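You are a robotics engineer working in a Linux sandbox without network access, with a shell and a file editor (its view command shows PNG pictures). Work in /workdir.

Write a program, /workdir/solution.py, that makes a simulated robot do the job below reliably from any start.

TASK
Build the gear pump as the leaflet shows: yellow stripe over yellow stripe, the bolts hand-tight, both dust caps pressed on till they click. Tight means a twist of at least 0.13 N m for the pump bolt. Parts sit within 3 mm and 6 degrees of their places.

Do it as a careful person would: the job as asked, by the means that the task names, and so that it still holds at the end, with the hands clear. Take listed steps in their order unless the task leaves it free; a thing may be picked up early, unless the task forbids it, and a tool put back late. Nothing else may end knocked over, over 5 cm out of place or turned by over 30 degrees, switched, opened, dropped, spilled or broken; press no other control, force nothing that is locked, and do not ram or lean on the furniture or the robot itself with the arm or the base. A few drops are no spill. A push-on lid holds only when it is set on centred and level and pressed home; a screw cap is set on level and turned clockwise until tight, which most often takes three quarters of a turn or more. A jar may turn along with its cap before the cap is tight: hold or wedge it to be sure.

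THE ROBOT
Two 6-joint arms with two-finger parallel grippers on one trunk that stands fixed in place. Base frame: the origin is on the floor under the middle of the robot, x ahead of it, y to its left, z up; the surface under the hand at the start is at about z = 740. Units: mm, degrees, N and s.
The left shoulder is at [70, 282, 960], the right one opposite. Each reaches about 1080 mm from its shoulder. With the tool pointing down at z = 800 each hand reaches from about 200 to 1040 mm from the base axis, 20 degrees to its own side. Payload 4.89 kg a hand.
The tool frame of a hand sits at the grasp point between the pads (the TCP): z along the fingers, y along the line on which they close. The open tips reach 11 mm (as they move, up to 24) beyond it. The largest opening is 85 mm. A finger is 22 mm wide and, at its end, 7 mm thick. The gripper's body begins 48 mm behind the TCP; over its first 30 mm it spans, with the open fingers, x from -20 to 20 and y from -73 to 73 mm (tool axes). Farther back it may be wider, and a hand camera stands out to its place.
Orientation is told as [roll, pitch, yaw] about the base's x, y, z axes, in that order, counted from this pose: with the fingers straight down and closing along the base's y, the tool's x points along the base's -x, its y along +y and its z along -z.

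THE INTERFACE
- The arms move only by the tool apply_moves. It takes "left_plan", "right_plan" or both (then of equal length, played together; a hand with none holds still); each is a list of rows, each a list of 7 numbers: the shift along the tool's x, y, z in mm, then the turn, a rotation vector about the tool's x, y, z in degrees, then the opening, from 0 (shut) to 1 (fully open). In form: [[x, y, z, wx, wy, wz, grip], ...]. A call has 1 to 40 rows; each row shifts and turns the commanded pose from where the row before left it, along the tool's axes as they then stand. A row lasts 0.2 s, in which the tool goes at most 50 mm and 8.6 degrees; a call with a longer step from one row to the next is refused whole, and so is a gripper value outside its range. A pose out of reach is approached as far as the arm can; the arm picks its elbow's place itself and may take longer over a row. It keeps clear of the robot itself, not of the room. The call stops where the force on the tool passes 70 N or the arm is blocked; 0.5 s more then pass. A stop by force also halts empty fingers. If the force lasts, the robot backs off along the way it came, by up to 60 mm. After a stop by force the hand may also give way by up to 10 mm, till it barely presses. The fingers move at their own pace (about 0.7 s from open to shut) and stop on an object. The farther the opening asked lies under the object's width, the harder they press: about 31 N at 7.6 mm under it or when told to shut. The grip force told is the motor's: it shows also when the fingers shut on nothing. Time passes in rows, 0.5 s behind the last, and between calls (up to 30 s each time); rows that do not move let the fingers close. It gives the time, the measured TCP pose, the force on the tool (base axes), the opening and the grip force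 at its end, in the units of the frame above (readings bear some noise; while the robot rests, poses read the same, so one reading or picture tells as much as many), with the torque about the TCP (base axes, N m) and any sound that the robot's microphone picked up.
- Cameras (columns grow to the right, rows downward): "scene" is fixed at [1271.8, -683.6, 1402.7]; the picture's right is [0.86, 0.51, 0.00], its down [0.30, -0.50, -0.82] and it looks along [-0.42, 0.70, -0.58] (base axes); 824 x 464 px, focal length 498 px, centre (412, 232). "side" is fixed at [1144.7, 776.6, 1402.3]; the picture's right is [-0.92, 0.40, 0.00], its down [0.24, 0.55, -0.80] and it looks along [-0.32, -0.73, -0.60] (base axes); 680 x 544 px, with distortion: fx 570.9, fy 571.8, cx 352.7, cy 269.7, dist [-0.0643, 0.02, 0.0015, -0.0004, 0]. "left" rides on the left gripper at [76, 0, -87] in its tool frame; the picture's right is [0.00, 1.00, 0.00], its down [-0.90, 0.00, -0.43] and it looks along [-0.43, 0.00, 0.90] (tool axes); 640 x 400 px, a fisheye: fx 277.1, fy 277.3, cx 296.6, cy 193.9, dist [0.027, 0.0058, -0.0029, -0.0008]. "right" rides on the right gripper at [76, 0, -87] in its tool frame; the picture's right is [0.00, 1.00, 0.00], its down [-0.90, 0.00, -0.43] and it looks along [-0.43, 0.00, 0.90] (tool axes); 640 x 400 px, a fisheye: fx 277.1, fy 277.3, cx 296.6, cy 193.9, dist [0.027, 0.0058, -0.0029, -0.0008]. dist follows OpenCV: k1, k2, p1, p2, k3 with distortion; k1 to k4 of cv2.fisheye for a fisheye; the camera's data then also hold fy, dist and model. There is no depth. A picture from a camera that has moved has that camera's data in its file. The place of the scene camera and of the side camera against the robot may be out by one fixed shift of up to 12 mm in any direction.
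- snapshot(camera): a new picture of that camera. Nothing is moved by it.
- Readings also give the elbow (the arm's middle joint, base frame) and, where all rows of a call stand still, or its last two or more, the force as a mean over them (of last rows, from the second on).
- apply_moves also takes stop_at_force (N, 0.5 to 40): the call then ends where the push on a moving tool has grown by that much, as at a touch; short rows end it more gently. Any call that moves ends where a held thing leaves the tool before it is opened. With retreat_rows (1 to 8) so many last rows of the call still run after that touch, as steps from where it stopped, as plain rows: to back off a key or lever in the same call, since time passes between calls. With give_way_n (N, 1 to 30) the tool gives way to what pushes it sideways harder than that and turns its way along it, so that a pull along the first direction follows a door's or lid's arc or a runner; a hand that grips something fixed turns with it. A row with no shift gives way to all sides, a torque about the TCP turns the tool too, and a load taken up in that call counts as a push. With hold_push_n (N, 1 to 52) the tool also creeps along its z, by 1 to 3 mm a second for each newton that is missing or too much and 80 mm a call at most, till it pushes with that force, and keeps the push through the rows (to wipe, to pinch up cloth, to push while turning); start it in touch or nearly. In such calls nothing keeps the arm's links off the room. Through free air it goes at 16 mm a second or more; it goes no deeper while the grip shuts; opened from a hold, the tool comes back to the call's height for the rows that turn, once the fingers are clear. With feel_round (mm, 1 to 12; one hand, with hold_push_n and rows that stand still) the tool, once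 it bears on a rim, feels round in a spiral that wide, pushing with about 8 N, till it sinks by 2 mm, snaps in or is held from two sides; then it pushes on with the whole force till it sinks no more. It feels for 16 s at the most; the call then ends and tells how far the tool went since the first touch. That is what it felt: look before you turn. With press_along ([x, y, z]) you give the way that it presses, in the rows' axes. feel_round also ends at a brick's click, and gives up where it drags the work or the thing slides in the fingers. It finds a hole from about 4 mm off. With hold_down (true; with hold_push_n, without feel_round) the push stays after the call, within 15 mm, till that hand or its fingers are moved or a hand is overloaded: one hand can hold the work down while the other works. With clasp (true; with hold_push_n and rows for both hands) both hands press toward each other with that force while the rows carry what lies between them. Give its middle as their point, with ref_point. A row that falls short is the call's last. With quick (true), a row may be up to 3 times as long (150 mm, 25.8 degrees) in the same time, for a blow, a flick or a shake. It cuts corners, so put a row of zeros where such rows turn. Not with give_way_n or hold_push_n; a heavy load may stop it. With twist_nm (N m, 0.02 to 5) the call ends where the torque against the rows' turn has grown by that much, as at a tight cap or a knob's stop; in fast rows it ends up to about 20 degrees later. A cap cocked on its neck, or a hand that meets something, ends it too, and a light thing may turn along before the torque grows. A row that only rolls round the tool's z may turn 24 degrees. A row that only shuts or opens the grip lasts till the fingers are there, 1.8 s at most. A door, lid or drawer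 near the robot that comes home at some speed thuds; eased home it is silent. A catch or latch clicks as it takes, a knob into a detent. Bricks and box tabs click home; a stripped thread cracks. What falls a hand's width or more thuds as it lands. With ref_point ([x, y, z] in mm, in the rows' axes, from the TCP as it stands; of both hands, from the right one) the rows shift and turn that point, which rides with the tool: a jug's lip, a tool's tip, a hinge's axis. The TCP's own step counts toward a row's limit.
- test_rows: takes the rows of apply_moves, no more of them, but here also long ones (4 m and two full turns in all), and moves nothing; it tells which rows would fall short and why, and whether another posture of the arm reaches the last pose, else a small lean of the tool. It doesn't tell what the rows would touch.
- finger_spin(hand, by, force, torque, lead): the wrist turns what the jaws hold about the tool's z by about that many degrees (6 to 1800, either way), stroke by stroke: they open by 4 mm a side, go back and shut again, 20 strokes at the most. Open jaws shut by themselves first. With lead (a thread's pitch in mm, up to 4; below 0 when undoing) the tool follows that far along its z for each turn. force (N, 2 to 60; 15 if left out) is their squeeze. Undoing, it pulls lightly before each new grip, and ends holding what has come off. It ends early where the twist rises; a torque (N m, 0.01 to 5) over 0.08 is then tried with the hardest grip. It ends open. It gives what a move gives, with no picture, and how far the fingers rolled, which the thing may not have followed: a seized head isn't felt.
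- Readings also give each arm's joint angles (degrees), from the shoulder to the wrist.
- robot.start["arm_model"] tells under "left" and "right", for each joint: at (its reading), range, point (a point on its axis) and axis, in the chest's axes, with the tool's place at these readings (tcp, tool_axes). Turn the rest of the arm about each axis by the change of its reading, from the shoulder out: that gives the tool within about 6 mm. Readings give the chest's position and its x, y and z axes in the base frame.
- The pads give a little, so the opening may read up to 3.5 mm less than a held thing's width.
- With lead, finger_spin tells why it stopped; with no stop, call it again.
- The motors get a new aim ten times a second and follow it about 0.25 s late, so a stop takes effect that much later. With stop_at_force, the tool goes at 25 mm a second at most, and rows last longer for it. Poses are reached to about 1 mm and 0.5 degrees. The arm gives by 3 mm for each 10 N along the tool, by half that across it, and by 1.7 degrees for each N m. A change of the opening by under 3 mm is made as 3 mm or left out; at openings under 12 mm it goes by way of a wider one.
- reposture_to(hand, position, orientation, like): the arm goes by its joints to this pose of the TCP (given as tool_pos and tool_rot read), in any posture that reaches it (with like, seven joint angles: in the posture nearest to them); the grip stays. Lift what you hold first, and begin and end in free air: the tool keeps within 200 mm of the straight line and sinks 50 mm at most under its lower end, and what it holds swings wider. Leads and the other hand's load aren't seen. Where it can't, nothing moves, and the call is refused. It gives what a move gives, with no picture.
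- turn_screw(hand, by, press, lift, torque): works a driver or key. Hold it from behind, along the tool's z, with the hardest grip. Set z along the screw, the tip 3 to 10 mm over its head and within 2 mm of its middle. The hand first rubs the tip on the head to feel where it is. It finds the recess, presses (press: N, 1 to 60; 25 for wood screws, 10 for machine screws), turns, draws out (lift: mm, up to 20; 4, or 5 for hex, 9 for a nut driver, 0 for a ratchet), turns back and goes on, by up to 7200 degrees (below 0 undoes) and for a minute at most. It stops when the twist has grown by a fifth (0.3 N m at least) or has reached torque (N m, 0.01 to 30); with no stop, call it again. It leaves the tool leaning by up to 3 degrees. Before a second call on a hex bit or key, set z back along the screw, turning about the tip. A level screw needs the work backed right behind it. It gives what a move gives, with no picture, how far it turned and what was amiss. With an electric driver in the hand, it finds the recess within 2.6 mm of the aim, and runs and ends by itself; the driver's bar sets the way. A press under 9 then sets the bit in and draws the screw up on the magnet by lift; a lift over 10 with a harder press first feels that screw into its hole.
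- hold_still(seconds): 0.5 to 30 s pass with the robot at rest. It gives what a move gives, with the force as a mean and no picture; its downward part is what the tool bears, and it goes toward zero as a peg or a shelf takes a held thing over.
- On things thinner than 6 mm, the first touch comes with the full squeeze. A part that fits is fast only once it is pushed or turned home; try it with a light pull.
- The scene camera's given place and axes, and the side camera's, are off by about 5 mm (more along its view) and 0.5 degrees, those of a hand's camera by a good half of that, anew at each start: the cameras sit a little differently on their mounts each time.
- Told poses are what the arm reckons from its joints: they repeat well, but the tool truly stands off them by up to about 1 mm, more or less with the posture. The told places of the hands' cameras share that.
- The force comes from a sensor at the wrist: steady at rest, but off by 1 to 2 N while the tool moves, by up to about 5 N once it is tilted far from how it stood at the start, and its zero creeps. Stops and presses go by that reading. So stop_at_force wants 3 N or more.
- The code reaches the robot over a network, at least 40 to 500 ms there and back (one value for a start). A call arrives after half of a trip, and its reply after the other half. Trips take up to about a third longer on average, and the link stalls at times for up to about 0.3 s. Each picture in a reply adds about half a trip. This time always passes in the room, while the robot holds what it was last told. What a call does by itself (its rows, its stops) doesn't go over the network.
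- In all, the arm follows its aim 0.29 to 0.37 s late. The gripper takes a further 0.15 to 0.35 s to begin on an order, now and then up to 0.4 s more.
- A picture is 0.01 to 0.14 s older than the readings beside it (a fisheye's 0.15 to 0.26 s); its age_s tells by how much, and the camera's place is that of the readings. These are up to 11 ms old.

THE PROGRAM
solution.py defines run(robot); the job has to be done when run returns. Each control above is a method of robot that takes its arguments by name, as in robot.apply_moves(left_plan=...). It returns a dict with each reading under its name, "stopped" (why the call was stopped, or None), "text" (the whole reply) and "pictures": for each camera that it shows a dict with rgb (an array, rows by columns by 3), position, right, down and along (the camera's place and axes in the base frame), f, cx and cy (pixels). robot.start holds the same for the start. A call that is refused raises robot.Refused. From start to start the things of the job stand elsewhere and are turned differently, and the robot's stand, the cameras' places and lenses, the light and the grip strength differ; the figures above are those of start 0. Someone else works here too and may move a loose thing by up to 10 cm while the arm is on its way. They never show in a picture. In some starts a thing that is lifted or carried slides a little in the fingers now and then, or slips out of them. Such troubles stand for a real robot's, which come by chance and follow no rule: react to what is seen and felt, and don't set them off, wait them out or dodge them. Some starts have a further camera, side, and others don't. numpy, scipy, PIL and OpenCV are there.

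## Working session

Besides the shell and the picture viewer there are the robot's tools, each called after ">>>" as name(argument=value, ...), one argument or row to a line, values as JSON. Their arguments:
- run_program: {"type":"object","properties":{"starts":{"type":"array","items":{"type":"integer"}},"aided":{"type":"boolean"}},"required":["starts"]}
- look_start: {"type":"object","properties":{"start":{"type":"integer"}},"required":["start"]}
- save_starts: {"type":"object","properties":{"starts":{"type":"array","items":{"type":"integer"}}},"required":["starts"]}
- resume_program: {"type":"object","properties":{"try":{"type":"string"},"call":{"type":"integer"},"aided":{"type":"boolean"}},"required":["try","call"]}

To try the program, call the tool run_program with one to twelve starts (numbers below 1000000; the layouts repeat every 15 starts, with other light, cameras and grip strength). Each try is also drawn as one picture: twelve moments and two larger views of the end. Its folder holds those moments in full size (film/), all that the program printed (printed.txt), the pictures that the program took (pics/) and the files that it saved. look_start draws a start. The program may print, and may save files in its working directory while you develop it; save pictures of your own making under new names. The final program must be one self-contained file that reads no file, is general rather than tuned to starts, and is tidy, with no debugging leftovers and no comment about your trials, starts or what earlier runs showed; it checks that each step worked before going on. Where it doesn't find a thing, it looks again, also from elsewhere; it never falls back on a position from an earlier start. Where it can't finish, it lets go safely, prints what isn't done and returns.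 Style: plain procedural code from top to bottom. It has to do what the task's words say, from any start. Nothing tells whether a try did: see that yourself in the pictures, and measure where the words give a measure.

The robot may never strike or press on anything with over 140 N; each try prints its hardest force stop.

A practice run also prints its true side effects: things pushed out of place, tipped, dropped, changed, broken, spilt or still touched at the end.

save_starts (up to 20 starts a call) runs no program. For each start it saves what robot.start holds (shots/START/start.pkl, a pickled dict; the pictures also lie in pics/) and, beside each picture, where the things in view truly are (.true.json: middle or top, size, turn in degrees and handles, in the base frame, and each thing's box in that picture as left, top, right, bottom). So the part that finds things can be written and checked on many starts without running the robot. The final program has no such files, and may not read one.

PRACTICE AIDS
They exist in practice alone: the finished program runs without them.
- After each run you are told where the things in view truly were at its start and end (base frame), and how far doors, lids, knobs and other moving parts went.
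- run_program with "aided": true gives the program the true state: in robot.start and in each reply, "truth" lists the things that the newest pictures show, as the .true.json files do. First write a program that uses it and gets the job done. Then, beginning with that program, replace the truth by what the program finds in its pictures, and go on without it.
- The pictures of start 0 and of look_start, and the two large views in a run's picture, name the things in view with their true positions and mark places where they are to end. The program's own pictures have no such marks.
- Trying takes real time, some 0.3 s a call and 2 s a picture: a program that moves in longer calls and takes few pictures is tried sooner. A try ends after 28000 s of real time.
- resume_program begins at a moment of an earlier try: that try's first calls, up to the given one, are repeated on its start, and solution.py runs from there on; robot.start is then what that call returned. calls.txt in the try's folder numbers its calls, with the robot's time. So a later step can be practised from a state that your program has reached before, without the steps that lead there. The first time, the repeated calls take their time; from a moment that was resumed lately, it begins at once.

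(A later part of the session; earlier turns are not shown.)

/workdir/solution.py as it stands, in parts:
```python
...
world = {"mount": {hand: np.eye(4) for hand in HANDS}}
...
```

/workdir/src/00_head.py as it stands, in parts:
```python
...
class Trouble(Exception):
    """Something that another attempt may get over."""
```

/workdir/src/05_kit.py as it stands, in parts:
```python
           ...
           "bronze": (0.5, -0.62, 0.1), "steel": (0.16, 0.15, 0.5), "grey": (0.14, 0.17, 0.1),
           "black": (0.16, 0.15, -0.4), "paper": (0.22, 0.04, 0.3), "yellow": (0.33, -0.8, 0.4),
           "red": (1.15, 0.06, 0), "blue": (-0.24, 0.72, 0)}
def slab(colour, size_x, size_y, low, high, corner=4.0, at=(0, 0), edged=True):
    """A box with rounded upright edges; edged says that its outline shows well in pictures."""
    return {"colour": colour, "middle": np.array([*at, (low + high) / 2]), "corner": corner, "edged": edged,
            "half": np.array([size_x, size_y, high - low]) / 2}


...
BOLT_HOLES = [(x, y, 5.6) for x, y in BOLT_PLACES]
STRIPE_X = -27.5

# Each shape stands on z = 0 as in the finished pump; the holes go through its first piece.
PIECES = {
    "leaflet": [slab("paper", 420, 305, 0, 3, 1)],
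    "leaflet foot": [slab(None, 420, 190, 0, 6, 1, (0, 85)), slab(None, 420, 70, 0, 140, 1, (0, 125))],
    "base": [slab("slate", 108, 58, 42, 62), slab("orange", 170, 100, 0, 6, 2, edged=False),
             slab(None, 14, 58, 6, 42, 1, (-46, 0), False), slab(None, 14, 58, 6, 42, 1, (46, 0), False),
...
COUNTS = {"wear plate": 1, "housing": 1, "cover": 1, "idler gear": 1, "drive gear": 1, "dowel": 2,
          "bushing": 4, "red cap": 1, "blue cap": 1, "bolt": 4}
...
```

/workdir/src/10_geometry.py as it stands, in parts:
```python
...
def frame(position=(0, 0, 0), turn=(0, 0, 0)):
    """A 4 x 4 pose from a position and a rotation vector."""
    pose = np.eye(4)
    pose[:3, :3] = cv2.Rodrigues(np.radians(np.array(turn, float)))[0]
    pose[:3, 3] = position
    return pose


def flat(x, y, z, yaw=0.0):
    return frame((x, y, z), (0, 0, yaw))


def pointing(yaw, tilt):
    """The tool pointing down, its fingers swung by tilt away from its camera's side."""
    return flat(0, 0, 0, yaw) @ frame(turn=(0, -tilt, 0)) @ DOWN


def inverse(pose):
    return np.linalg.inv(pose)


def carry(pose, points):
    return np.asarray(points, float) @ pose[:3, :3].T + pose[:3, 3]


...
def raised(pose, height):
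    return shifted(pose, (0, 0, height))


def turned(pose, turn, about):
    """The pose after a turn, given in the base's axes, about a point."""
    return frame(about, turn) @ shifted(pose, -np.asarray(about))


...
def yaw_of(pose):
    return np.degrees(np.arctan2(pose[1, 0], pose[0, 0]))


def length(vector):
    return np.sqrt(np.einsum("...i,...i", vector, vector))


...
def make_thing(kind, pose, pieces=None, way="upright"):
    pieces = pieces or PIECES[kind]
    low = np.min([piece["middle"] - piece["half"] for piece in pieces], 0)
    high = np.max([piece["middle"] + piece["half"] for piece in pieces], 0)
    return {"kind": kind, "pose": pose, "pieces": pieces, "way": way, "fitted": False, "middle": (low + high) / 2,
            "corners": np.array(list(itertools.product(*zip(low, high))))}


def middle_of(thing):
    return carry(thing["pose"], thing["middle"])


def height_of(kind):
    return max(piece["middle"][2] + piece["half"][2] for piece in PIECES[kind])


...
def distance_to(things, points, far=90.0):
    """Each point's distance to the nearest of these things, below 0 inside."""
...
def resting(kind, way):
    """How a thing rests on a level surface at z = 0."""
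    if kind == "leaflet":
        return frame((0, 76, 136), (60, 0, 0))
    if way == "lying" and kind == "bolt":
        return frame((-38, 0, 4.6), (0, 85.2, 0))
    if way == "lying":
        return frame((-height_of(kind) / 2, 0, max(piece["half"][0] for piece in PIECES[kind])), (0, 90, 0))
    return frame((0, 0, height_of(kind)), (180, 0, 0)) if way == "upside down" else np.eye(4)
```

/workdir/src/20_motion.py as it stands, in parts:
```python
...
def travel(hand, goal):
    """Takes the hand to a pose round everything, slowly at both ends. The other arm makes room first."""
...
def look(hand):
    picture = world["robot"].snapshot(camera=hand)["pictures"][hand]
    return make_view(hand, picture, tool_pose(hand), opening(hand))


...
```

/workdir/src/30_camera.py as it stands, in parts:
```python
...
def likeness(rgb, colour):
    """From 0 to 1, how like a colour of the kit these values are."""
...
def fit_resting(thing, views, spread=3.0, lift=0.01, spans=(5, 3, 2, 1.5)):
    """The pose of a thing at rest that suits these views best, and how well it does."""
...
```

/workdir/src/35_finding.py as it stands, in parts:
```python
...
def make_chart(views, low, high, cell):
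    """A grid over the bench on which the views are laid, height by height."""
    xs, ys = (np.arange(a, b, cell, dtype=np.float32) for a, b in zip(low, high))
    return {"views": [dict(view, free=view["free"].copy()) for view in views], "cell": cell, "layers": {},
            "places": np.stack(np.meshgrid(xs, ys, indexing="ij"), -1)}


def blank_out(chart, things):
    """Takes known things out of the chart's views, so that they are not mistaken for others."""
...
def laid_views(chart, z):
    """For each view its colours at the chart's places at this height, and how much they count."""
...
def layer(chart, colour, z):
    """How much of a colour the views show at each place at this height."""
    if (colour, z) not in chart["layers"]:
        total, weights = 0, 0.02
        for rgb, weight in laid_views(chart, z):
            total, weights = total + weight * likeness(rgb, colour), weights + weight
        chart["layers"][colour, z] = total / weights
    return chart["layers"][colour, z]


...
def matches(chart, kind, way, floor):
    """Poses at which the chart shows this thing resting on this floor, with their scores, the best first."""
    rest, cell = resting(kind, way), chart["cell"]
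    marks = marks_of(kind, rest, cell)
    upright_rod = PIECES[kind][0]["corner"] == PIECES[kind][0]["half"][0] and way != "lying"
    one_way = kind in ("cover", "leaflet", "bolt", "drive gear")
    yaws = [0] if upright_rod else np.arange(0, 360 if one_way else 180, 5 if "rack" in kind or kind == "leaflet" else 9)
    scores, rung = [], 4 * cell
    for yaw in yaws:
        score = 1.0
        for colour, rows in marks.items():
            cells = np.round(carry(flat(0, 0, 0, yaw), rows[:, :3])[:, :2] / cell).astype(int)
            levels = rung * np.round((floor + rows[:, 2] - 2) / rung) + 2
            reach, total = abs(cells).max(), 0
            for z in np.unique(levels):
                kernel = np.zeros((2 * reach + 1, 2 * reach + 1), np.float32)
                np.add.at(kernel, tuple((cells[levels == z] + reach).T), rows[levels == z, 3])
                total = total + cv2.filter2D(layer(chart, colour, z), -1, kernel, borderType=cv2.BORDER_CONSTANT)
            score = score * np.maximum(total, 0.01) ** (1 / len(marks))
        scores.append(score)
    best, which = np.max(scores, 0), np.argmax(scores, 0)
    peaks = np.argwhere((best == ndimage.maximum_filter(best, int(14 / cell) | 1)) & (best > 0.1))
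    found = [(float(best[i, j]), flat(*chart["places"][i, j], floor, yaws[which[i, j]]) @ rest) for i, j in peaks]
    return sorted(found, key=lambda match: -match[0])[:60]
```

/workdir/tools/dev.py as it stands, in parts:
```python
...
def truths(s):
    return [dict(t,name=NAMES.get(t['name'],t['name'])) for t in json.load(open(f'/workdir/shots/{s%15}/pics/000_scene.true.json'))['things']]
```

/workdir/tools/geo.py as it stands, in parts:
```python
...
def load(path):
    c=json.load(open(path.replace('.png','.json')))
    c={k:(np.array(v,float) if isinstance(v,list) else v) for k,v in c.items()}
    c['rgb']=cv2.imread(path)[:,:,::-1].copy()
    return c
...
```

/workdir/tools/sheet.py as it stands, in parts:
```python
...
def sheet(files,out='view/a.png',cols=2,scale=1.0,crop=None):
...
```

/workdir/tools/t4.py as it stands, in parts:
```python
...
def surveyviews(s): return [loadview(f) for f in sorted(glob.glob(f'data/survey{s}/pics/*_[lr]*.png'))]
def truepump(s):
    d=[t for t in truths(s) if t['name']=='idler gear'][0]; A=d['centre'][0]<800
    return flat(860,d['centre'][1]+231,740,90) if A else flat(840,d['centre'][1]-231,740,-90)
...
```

```bash
cd /workdir && cat > src/40_survey.py <<'E'


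# ---------------------------------------------------------------- mapping the bench

def named(kind):
    return [thing for thing in world["things"] if thing["kind"] == kind]


def survey():
    """Views of the whole bench from high above it."""
    tour = [(640, 430, 1060, 0, 0), (660, 140, 1060, 0, 0), (800, 140, 1040, 0, 0), (830, 420, 1040, 0, 0),
            (850, 400, 1030, 12, 90), (900, 380, 1000, 25, 170), (870, 150, 1000, 25, 170)]
    views = []
    for (hand, side), (x, y, z, lean, yaw) in itertools.product(SIDE.items(), tour):
        travel(hand, frame((x, side * y, z), (0, -lean, 0)) @ pointing(-side * yaw, 0))
        views.append(look(hand))
    return views


def floor_under(point):
    """The height of the bench or of the base's foot plate."""
    on_plate = any((abs(carry(inverse(base["pose"]), point)[:2]) < PIECES["base"][1]["half"][:2]).all() for base in named("base"))
    return BENCH + 6 * on_plate


def bedded(kind, way, pose, floor):
    """The pose of a thing that was found at the bench's height, once what lies under it is allowed for."""
    if floor != BENCH or kind not in COUNTS:
        return pose
    ends = carry(pose, [(0, 0, 3), (0, 0, 0.85 * height_of(kind))])
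    low, high = (floor_under(end) - BENCH for end in ends)
    if way == "lying":
        pose = turned(pose, np.degrees((high - low) / length(ends[1] - ends[0])) * np.cross(pose[:3, 2], UP), ends[0])
    return raised(pose, low)


def has_room(thing, neighbours):
    """Whether a thing could stand so: on the bench, and not inside another."""
    axis = carry(thing["pose"], thing["middle"] + np.linspace(-0.1, 0.45, 6)[:, None] * height_of(thing["kind"]) * UP)
    low, high = world["bench"]
    solid = [other for other in neighbours if other["kind"] != "plate stand"]
    return ((axis[:, :2] > low) & (axis[:, :2] < high)).all() and distance_to(solid, axis[axis[:, 2] > BENCH + 61]
                                                                              if thing["kind"] == "dowel" else axis).min(initial=9) > -2


def add_found(chart, kind, way="upright", floor=BENCH, over=None, count=None):
    """Adds the best matches to the map and takes them out of the chart. Gives the things found."""
    found = []
    for score, pose in matches(chart, kind, way, floor):
        thing = dict(make_thing(kind, bedded(kind, way, pose, floor), way=way), floor=floor)
        stands_on = over is None or distance_to([over], (middle_of(thing) * (1, 1, 0) + (BENCH + 30) * UP)[None])[0] < -12
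        if len(found) < (count or COUNTS.get(kind, 1)) and stands_on and has_room(thing, world["things"]):
            thing["score"] = score
            world["things"].append(thing)
            found.append(thing)
    blank_out(chart, found)
    return found


def add_clutter(chart):
    """Whatever else covers a good patch of the mat is taken as a tall obstacle."""
    seen = sum(weight for _, weight in laid_views(chart, BENCH + 2)) > 0.05
    places = np.dstack([chart["places"], np.full(seen.shape, BENCH + 2)])
    low, high = world["bench"]
    unknown = seen & (layer(chart, "mat", BENCH + 2) < 0.3) & (distance_to(world["things"], places) > 20)
    unknown &= ((chart["places"] > low + 10) & (chart["places"] < high - 10)).all(-1)
    patches, count = ndimage.label(ndimage.binary_opening(unknown, np.ones((7, 7))))
    for index in range(1, count + 1):
        middle, size, yaw = cv2.minAreaRect(chart["places"][patches == index])
        world["things"].append(make_thing("clutter", flat(*middle, BENCH, yaw), [slab(None, *np.add(size, 25), 0, 250)]))


def map_bench(views):
    """Finds the things on the bench, the large and plain ones first."""
    world["things"] = []
    coarse = make_chart(views, (380, -820), (1320, 820), 6)
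    patches = ndimage.label(ndimage.binary_opening(layer(coarse, "mat", BENCH + 2) > 0.4, iterations=2))[0]
    mat = coarse["places"][patches == 1 + np.argmax(np.bincount(patches.ravel(), minlength=2)[1:])]
    if len(mat) < 1000:
        raise Trouble("the bench is not to be seen")
    world["bench"] = np.percentile(mat, (0.5, 99.5), axis=0)
    for leaflet in add_found(coarse, "leaflet"):
        leaflet["pose"] = fit_resting(leaflet, views, 12, spans=(12, 8, 5, 3, 2))[0]
        world["things"].append(make_thing("leaflet foot", leaflet["pose"] @ inverse(resting("leaflet", "upright"))))
    chart = make_chart(views, *world["bench"], 2.5)
    blank_out(chart, world["things"])
    bare = dict(chart, views=[dict(view, free=view["free"].copy()) for view in chart["views"]], layers={})
    for kind, floor in (("base", BENCH), ("low rack", BENCH), ("tall rack", BENCH), ("wear plate", BENCH + 9),
                        ("housing", BENCH), ("cover", BENCH)):
        for thing in add_found(chart, kind, floor=floor):
            thing["pose"] = fit_resting(thing, views, 5)[0]
            if kind == "wear plate":
                world["things"].append(make_thing("plate stand", raised(thing["pose"], -9)))
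    for rack in named("tall rack"):
        blank_out(chart, add_found(bare, "idler gear", floor=BENCH + 42, over=rack))
        blank_out(chart, add_found(bare, "dowel", floor=BENCH + 34, over=rack))
    blank_out(coarse, world["things"])
    add_clutter(coarse)
    blank_out(chart, named("clutter"))
    for kind in ("red cap", "blue cap", "bushing", "bolt", "drive gear"):
        add_found(chart, kind, "lying" if kind == "bolt" else "upright")
E
cat > tools/t7.py <<'E'
from t4 import *
for s in map(int,sys.argv[1:]):
    t0=time.time(); vs=surveyviews(s); tr=truths(s); P=truepump(s)
    world['mount']={'left':np.eye(4),'right':np.eye(4)}
    if s==13: world['mount']=pickle.load(open('runs/012_start13/w.pkl','rb'))['mount']
    map_bench(vs); out=[]; last=None
    for th in world['things']:
        kind=th['kind']; mid=middle_of(th); T=[t for t in tr if t['name']==kind]
        if kind in('leaflet foot','plate stand'): continue
        if kind!=last: out.append('| '+kind)
        last=kind
        d=min([length(mid[:2]-t['centre'][:2]) for t in T] or [-1])
        if kind in('base','tall rack','low rack'): d=length(mid[:2]-carry(P,{'base':(0,0,0),'tall rack':(-213,110,0),'low rack':(200,90,0)}[kind])[:2])
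        if kind=='clutter': out.append(f"({mid[0]:.0f},{mid[1]:.0f} {2*th['pieces'][0]['half'][0]:.0f}x{2*th['pieces'][0]['half'][1]:.0f})"); continue
        out.append(f"{th['score']:.2f}"+(f'[{d:.0f}]' if 0<=d<12 else f"({mid[0]:.0f},{mid[1]:.0f},{yaw_of(th['pose']):.0f})"))
    print(s,f'{time.time()-t0:.0f}s',' '.join(out),flush=True)
    pickle.dump({k:world[k] for k in('things','bench')},open(f'data/map{s}.pkl','wb'))
E
(python3 tools/t7.py 0 1 2 3 4 5 6 7 > /tmp/a.txt 2>&1 &) ; python3 tools/t7.py 8 9 10 11 12 13 14 > /tmp/b.txt 2>&1; sleep 25; cat /tmp/a.txt /tmp/b.txt
```

```text
0 14s | leaflet 0.44(552,22,91) | base 0.55[1] | low rack 0.61[6] | tall rack 0.50[2] | wear plate 0.66[1] | housing 0.61[1] | cover 0.37[2] | idler gear 0.50[1] | dowel 0.21[1] | clutter (491,-589 199x91) (494,572 229x97) | red cap 0.41[1] | blue cap 0.59[0] | bushing 0.41[0] 0.37[2] 0.35[4] 0.32[2] | bolt 0.48(811,439,171) 0.47[3] 0.42[4] 0.35[1] | drive gear 0.42[1]
1 13s | leaflet 0.46(554,-18,89) | base 0.54[4] | low rack 0.56[2] | tall rack 0.46[5] | wear plate 0.62[3] | housing 0.62[4] | cover 0.47[2] | idler gear 0.48[2] | clutter (491,-592 193x91) (494,578 229x97) | red cap 0.62[2] | blue cap 0.68[1] | bushing 0.37[6] 0.31[4] 0.30[4] 0.29[0] | bolt 0.54[2] 0.51(798,432,27) 0.51[1] 0.45[4] | drive gear 0.45(576,672,0)
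2 13s | leaflet 0.35(1098,4,-69) | base 0.47[8] | low rack 0.66[3] | tall rack 0.52[1] | wear plate 0.66[1] | housing 0.60[9] | cover 0.30[6] | idler gear 0.35[2] | clutter (1178,-688 97x61) (1202,449 127x109) (1184,200 73x61) (1208,-604 85x97) | red cap 0.31[5] | blue cap 0.40[2] | bushing 0.28[4] 0.26[5] 0.23[3] 0.19[11] | bolt 0.40[5] 0.34(1221,-188,-162) 0.34(1148,-789,171) 0.32(938,-144,117) | drive gear 0.38[3]
3 13s | leaflet 0.47(548,122,88) | base 0.49[4] | low rack 0.61[3] | tall rack 0.45[6] | wear plate 0.60[4] | housing 0.60[1] | cover 0.41[4] | idler gear 0.41[4] | clutter (488,-466 157x73) (500,671 223x97) | red cap 0.53[3] | blue cap 0.55[2] | bushing 0.25[5] 0.23[3] 0.22[4] 0.16(900,48,0) | bolt 0.50(817,576,-9) 0.43[5] 0.34[2] 0.33(1234,595,90) | drive gear 0.35[2]
4 13s | leaflet 0.32(1148,96,-87) | base 0.51[7] | low rack 0.65(931,-213,90) | tall rack 0.52[7] | wear plate 0.49[6] | housing 0.54[8] | cover 0.25[4] | idler gear 0.37[2] | clutter (1196,-550 181x97) (1196,554 133x97) | red cap 0.48[5] | blue cap 0.46[3] | bushing 0.30[7] 0.23[6] 0.22[7] 0.21(873,354,0) | bolt 0.53(1143,-683,180) 0.37[3] 0.37[4] 0.37[7] | drive gear 0.35[4]
5 13s | leaflet 0.37(449,-442,-90) | base 0.57[2] | low rack 0.71[6] | tall rack 0.60[1] | wear plate 0.75[1] | housing 0.72[2] | cover 0.34[2] | idler gear 0.49[2] | dowel 0.25[2] 0.23[2] | clutter (1154,98 445x193) (1202,-457 211x97) | red cap 0.49[2] | blue cap 0.64[3] | bushing 0.38[1] 0.34[2] 0.32[2] 0.14(1032,180,0) | bolt 0.56[4] 0.54[5] 0.51[5] 0.42(1005,80,171) | drive gear 0.51[2]
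6 12s | leaflet 0.47(558,31,85) | base 0.57[3] | low rack 0.63[7] | tall rack 0.52[1] | wear plate 0.70[2] | housing 0.59[3] | cover 0.46[0] | idler gear 0.48[4] | dowel 0.20[2] | clutter (494,-589 199x85) (500,572 229x97) | red cap 0.52[1] | blue cap 0.52[1] | bushing 0.37[3] 0.33[2] 0.32[0] 0.28[3] | bolt 0.54[1] 0.44[3] 0.44(707,359,162) 0.37[2] | drive gear 0.52[1]
7 12s | leaflet 0.41(541,-124,91) | base 0.55[1] | low rack 0.63[6] | tall rack 0.49[3] | wear plate 0.66[1] | housing 0.59[3] | cover 0.39[3] | idler gear 0.45[2] | dowel 0.21[2] | clutter (494,-694 193x85) (500,461 223x97) | red cap 0.48[3] | blue cap 0.50[6] | bushing 0.36[2] 0.35[1] 0.33[2] 0.30[2] | bolt 0.56[0] 0.52[3] 0.50[2] 0.42(852,25,171) | drive gear 0.42(580,570,0)
8 14s | leaflet 0.43(544,-86,88) | base 0.50[1] | low rack 0.62[6] | tall rack 0.48[4] | wear plate 0.66[3] | housing 0.57[3] | cover 0.29[3] | idler gear 0.47[4] | clutter (488,-694 193x97) (491,467 223x103) | red cap 0.44[5] | blue cap 0.41[4] | bushing 0.38[4] 0.36[4] 0.27[4] 0.27[1] | bolt 0.50[4] 0.43[2] 0.41[1] 0.38(976,30,-18) | drive gear 0.45[0]
9 14s | leaflet 0.43(549,23,91) | base 0.55[3] | low rack 0.59[8] | tall rack 0.50[1] | wear plate 0.67[0] | housing 0.62[4] | cover 0.38[3] | idler gear 0.47[1] | dowel 0.28[1] 0.28[1] | clutter (488,-541 199x97) (536,275 67x193) (491,629 235x103) | red cap 0.55[5] | blue cap 0.57[3] | bushing 0.28[1] 0.27[1] 0.23[2] 0.18(900,0,0) | bolt 0.49[4] 0.49[2] 0.46(698,25,162) 0.44[3] | drive gear 0.42[2]
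10 13s | leaflet 0.36(1136,183,-91) | base 0.57[4] | low rack 0.67[2] | tall rack 0.56[3] | wear plate 0.74[2] | housing 0.72[4] | cover 0.49[2] | idler gear 0.45[1] | dowel 0.20[3] | clutter (1202,-463 211x97) | red cap 0.52[2] | blue cap 0.60[2] | bushing 0.27[4] 0.26[2] 0.24[3] 0.22[1] | bolt 0.54[6] 0.53[2] 0.53(993,-262,-36) 0.51[6] | drive gear 0.44[1]
11 13s | leaflet 0.49(547,2,90) | base 0.56[2] | low rack 0.64[3] | tall rack 0.49[3] | wear plate 0.71[1] | housing 0.65[2] | cover 0.31[2] | idler gear 0.45[2] | clutter (494,-586 193x85) (500,572 229x97) | red cap 0.44[2] | blue cap 0.43[3] | bushing 0.35[4] 0.24[4] 0.23[2] 0.21[3] | bolt 0.59(654,35,90) 0.55[4] 0.48[6] 0.46(720,168,-108) | drive gear 0.43(580,668,0)
12 13s | leaflet 0.41(532,-37,-92) | base 0.51[4] | low rack 0.60[3] | tall rack 0.49[4] | wear plate 0.69[2] | housing 0.48[6] | cover 0.34[5] | idler gear 0.52[0] | dowel 0.25[0] 0.22[0] | clutter (485,-592 201x93) (491,572 229x103) | red cap 0.30[4] | blue cap 0.44[4] | bushing 0.27[2] 0.25[0] 0.22[2] 0.13[3] | bolt 0.44[6] 0.42[6] 0.39[9] 0.34(1232,599,90) | drive gear 0.44[3]
13 13s | leaflet 0.39(1074,183,-91) | base 0.58[1] | low rack 0.71[5] | tall rack 0.58[2] | wear plate 0.72[1] | housing 0.67[1] | cover 0.45[1] | idler gear 0.39[2] | dowel 0.24[2] | clutter (1199,-460 205x91) | red cap 0.55[1] | blue cap 0.55[2] | bushing 0.30[2] 0.29[1] 0.27[2] 0.27[0] | bolt 0.57[1] 0.52[3] 0.49[3] 0.45(925,126,0) | drive gear 0.47(1023,-577,0)
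14 12s | leaflet 0.43(546,20,91) | base 0.50[5] | low rack 0.57[9] | tall rack 0.50[4] | wear plate 0.55[4] | housing 0.55[1] | cover 0.34[3] | idler gear 0.45[2] | clutter (491,-592 193x91) (494,578 229x97) | red cap 0.54[6] | blue cap 0.42[3] | bushing 0.41[5] 0.28[5] 0.27[4] 0.21[0] | bolt 0.46[9] 0.44[2] 0.43(781,339,108) 0.26(1241,434,90) | drive gear 0.44(576,674,0)
```

```bash
cd /workdir && cat > tools/t5.py <<'E'
from t4 import *
ims=[]
for s in map(int,sys.argv[1:]):
    vs=surveyviews(s); c=2.4; ch=make_chart(vs,(400,-820),(1300,820),c)
    tot=0;ws=1e-4
    for rgb,w in laid_views(ch,748): tot=tot+rgb*w[...,None]; ws=ws+w
    im=np.clip(tot/ws[...,None]*np.array([90,115,100]),0,255).astype('u1')[:,:,::-1].copy()
    for th in pickle.load(open(f'data/map{s}.pkl','rb'))['things']:
        p=(carry(th['pose'],th['corners'])[:,:2]-(400,-820))/c
        cv2.polylines(im,[cv2.convexHull(p[:,::-1].round().astype('i4'))],True,(255,0,255),1)
    ims.append(im[::-1,::-1].copy())
sheet(ims,cols=2)
E
python3 tools/t5.py 2 4 5 12 9 13
```

```text
(no output)
```

View /workdir/view/a.png

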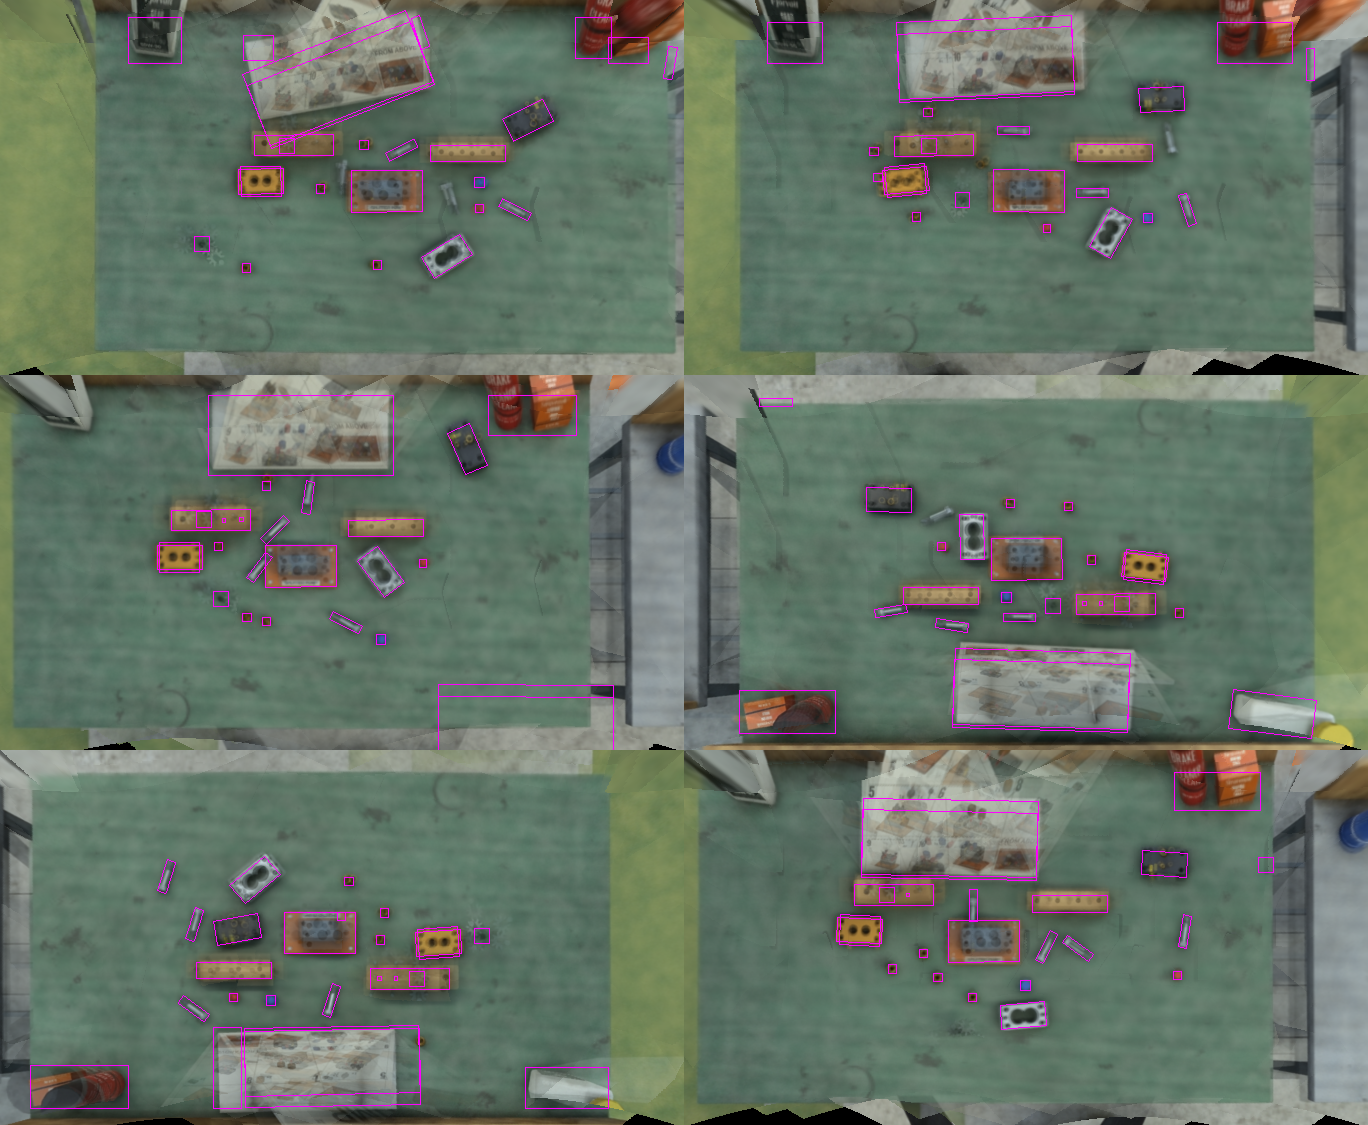

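```bash
cd /workdir && python3 - <<'E'
p='src/05_kit.py'; s=open(p).read()
s=s.replace('''    "leaflet": [slab("paper", 420, 305, 0, 3, 1)],
    "leaflet foot": [slab(None, 420, 190, 0, 6, 1, (0, 85)), slab(None, 420, 70, 0, 140, 1, (0, 125))],
''','''    "leaflet": [slab(None, 420, 305, -1.5, 1.5, 1)],
    "leaflet foot": [slab("no mat", 420, 190, 0, 6, 1)],
''').replace(''' "paper": (0.22, 0.04, 0.3),''','')
s=s.replace('''STRIPE_X = -27.5
''','''STRIPE_X = -27.5
LEAFLET_ON_FOOT = ((0, -9, 137), (60, 0, 0))
''')
open(p,'w').write(s)
p='src/10_geometry.py'; s=open(p).read()
s=s.replace('''    if kind == "leaflet":
        return frame((0, 76, 136), (60, 0, 0))
''','')
open(p,'w').write(s)
p='src/35_finding.py'; s=open(p).read()
s=s.replace('''    if (colour, z) not in chart["layers"]:
''','''    if (colour, z) not in chart["layers"] and colour == "no mat":
        chart["layers"][colour, z] = 1 - np.max([(weight > 0) * likeness(rgb, "mat") for rgb, weight in laid_views(chart, z)], 0)
    if (colour, z) not in chart["layers"]:
''')
s=s.replace('''("cover", "leaflet", "bolt", "drive gear")''','''("cover", "bolt", "drive gear")''').replace('''5 if "rack" in kind or kind == "leaflet" else 9''','''9 if kind in COUNTS else 3''')
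open(p,'w').write(s)
p='src/40_survey.py'; s=open(p).read()
a=s.index('def has_room'); b=s.index('def add_found')
s=s[:a]+'''def has_room(thing, neighbours):
    """Whether a thing could stand so: well on the bench, and not inside another."""
    axis = carry(thing["pose"], thing["middle"] + np.linspace(0.1, 0.45, 5)[:, None] * height_of(thing["kind"]) * UP)
    low, high = world["bench"]
    return (((axis[:, :2] > low + 50) & (axis[:, :2] < high - 50)).all()
            and distance_to([other for other in neighbours if other["kind"] != "plate stand"], axis).min() > 0
            and distance_to([other for other in neighbours if other["kind"] == "clutter"], axis).min() > 25)


'''+s[b:]
a=s.index('    for leaflet in add_found'); b=s.index('    chart = make_chart(views, *world["bench"], 2.5)')
s=s[:a]+'''    for foot in add_found(coarse, "leaflet foot"):
        if (np.mean(world["bench"], 0) - foot["pose"][:2, 3]) @ foot["pose"][:2, 1] > 0:
            foot["pose"] = foot["pose"] @ flat(0, 0, 0, 180)
        leaflet = make_thing("leaflet", foot["pose"] @ frame(*LEAFLET_ON_FOOT))
        print('leaflet',leaflet['pose'][:3,3],yaw_of(leaflet['pose']),end=' ')
        leaflet["pose"],q = fit_resting(leaflet, views, 4, spans=(6, 4, 3, 2))
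        print(leaflet['pose'][:3,3],yaw_of(leaflet['pose']),q); leaflet['score']=q
        world["things"].append(leaflet)
'''+s[b:]
open(p,'w').write(s)
E
(python3 tools/t7.py 0 1 2 3 4 5 6 7 > /tmp/a.txt 2>&1 &) ; python3 tools/t7.py 8 9 10 11 12 13 14 > /tmp/b.txt 2>&1; sleep 22; cat /tmp/a.txt /tmp/b.txt | sed 's/| low rack.*| idler/| idler/; s/| red cap.*| bushing/| bushing/'; python3 tools/t5.py 2 4 5 12 9 13
```

```text
leaflet [545.  20. 877.] 90.0 [552.25  21.57 877.  ] 91.25613350240374 0.6686930091185411
0 11s | leaflet 0.67(552,22,91) | base 0.55[1] | idler gear 0.50[1] | dowel 0.21[1] 0.19[1] | clutter (491,-589 199x91) (494,572 229x97) | bushing 0.41[0] 0.37[2] 0.35[4] 0.33[2] | bolt 0.48(811,439,171) 0.47[3] 0.42[4] 0.35[1] | drive gear 0.42[1]
leaflet [545. -22. 877.] 90.0 [551.47 -20.58 877.  ] 90.13639614801468 0.5150287065180683
1 11s | leaflet 0.52(551,-21,90) | base 0.54[4] | idler gear 0.48[2] | clutter (491,-592 193x91) (494,578 229x97) | bushing 0.35[6] 0.31[4] 0.30[4] 0.29[0] | bolt 0.54[2] 0.51(798,432,27) 0.51[1] 0.45[4] | drive gear 0.42[3]
leaflet [1127.11    6.59  877.  ] -81.00000000000001 [1123.94    5.78  877.  ] -79.93261721259465 0.5303030303030304
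2 11s | leaflet 0.53(1124,6,-80) | base 0.47[8] | idler gear 0.38[2] | clutter (1178,-688 97x61) (1202,449 127x109) (1208,-604 85x97) | bushing 0.28[4] 0.26[5] 0.23[3] 0.19[11] | bolt 0.40[5] 0.32(938,-144,117) 0.30[3] 0.27[4] | drive gear 0.38[3]
leaflet [539. 122. 877.] 90.0 [543.83 120.48 877.  ] 89.43634500927594 0.5591829901222167
3 11s | leaflet 0.56(544,120,89) | base 0.49[4] | idler gear 0.41[4] | clutter (488,-466 157x73) (500,671 223x97) | bushing 0.25[5] 0.23[3] 0.22[4] 0.16(900,48,0) | bolt 0.50(817,576,-9) 0.43[5] 0.34[2] 0.32(747,203,180) | drive gear 0.35[2]
leaflet [1151.01   67.53  877.  ] -87.00000000000001 [1152.02   64.27  877.  ] -87.72490955423719 0.5390199637023594
4 11s | leaflet 0.54(1152,64,-88) | base 0.51[7] | idler gear 0.37[2] | clutter (1196,-550 181x97) (1196,554 133x97) | bushing 0.30[7] 0.23[6] 0.22[7] 0.21(873,354,0) | bolt 0.37[3] 0.37[4] 0.37[7] 0.32(966,-345,-171) | drive gear 0.35[4]
leaflet [1151.  104.  877.] -90.00000000000001 [1150.59   99.24  877.  ] -89.7912520796275 0.8213660245183888
5 12s | leaflet 0.82(1151,99,-90) | base 0.57[2] | idler gear 0.50[2] | dowel 0.25[2] 0.23[2] | clutter (1202,-457 211x97) | bushing 0.38[1] 0.34[2] 0.32[2] 0.23[3] | bolt 0.56[4] 0.54[5] 0.51[5] 0.47(1012,80,171) | drive gear 0.51[2]
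leaflet [556.99  31.53 877.  ] 87.0 [558.42  31.   877.  ] 85.29744363294466 0.7040816326530612
6 11s | leaflet 0.70(558,31,85) | base 0.57[3] | idler gear 0.48[4] | clutter (494,-589 199x85) (500,572 229x97) | bushing 0.37[3] 0.33[2] 0.32[0] 0.28[3] | bolt 0.54[1] 0.44[3] 0.44(707,359,162) 0.37[2] | drive gear 0.52[1]
leaflet [ 539. -124.  877.] 90.0 [ 540.24 -123.56  877.  ] 90.85823944662249 0.4405652535328346
7 11s | leaflet 0.44(540,-124,91) | base 0.55[1] | idler gear 0.45[2] | dowel 0.21[2] | clutter (494,-694 193x85) (500,461 223x97) | bushing 0.36[2] 0.35[1] 0.33[2] 0.30[2] | bolt 0.56[0] 0.52[3] 0.50[2] 0.42(852,25,171) | drive gear 0.42[2]
leaflet [538.99 -88.47 877.  ] 87.0 [543.58 -85.58 877.  ] 87.5010555075712 0.6539976031501455
8 11s | leaflet 0.65(544,-86,88) | base 0.50[1] | idler gear 0.47[4] | clutter (488,-694 193x97) (491,467 223x103) | bushing 0.38[4] 0.36[4] 0.27[4] 0.27[1] | bolt 0.50[4] 0.43[2] 0.41[1] 0.38(976,30,-18) | drive gear 0.50(504,72,0)
leaflet [545.  86. 877.] 90.0 [548.13  83.72 877.  ] 91.17545054613753 0.7351712614870509
9 11s | leaflet 0.74(548,84,91) | base 0.55[3] | idler gear 0.47[1] | dowel 0.28[1] 0.28[1] | clutter (488,-541 199x97) (491,629 235x103) | bushing 0.33[2] 0.28[1] 0.27[1] 0.23[2] | bolt 0.50[4] 0.49[2] 0.45(700,25,162) 0.44[3] | drive gear 0.42[2]
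leaflet [1139.  182.  877.] -90.00000000000001 [1135.97  183.16  877.  ] -90.87030685095458 0.6359060402684564
10 11s | leaflet 0.64(1136,183,-91) | base 0.57[4] | idler gear 0.45[1] | clutter (1202,-463 211x97) | bushing 0.27[4] 0.26[2] 0.24[3] 0.22[1] | bolt 0.54[6] 0.53[2] 0.53(993,-262,-36) 0.51[6] | drive gear 0.44[1]
leaflet [539.   2. 877.] 90.0 [546.97   1.97 877.  ] 90.1594082656139 0.679678137305256
11 11s | leaflet 0.68(547,2,90) | base 0.56[2] | idler gear 0.45[2] | clutter (494,-586 193x85) (500,572 229x97) | bushing 0.33[3] 0.24[4] 0.23[2] 0.21[3] | bolt 0.58(654,35,90) 0.55[4] 0.48[6] 0.46(720,168,-108) | drive gear 0.34[3]
leaflet [562.99 -46.47 877.  ] 87.0 [571.58 -46.27 877.  ] 87.37433542199187 0.7808441558441559
12 11s | leaflet 0.78(572,-46,87) | base 0.51[4] | idler gear 0.51[0] | dowel 0.25[0] | clutter (485,-592 201x93) (491,572 229x103) | bushing 0.27[2] 0.25[0] 0.22[6] 0.13[3] | bolt 0.44[6] 0.43[6] 0.39[9] 0.27(960,215,-72) | drive gear 0.50(532,117,0)
leaflet [1079.  182.  877.] -90.00000000000001 [1073.83  182.68  877.  ] -91.09738609703155 0.8173913043478261
13 11s | leaflet 0.82(1074,183,-91) | base 0.58[1] | idler gear 0.40[2] | dowel 0.26[2] | clutter (1199,-460 205x91) | bushing 0.30[2] 0.29[1] 0.27[2] 0.27[0] | bolt 0.57[1] 0.52[3] 0.49[3] 0.45(925,126,0) | drive gear 0.44[2]
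leaflet [539.  20. 877.] 90.0 [543.99  21.91 877.  ] 90.55561973752864 0.5052056664959891
14 11s | leaflet 0.51(544,22,91) | base 0.50[5] | idler gear 0.45[2] | clutter (491,-592 193x91) (494,578 229x97) | bushing 0.41[5] 0.28[5] 0.27[4] 0.21[0] | bolt 0.46[9] 0.44[2] 0.43(781,339,108) 0.24[2] | drive gear 0.41[2]
```

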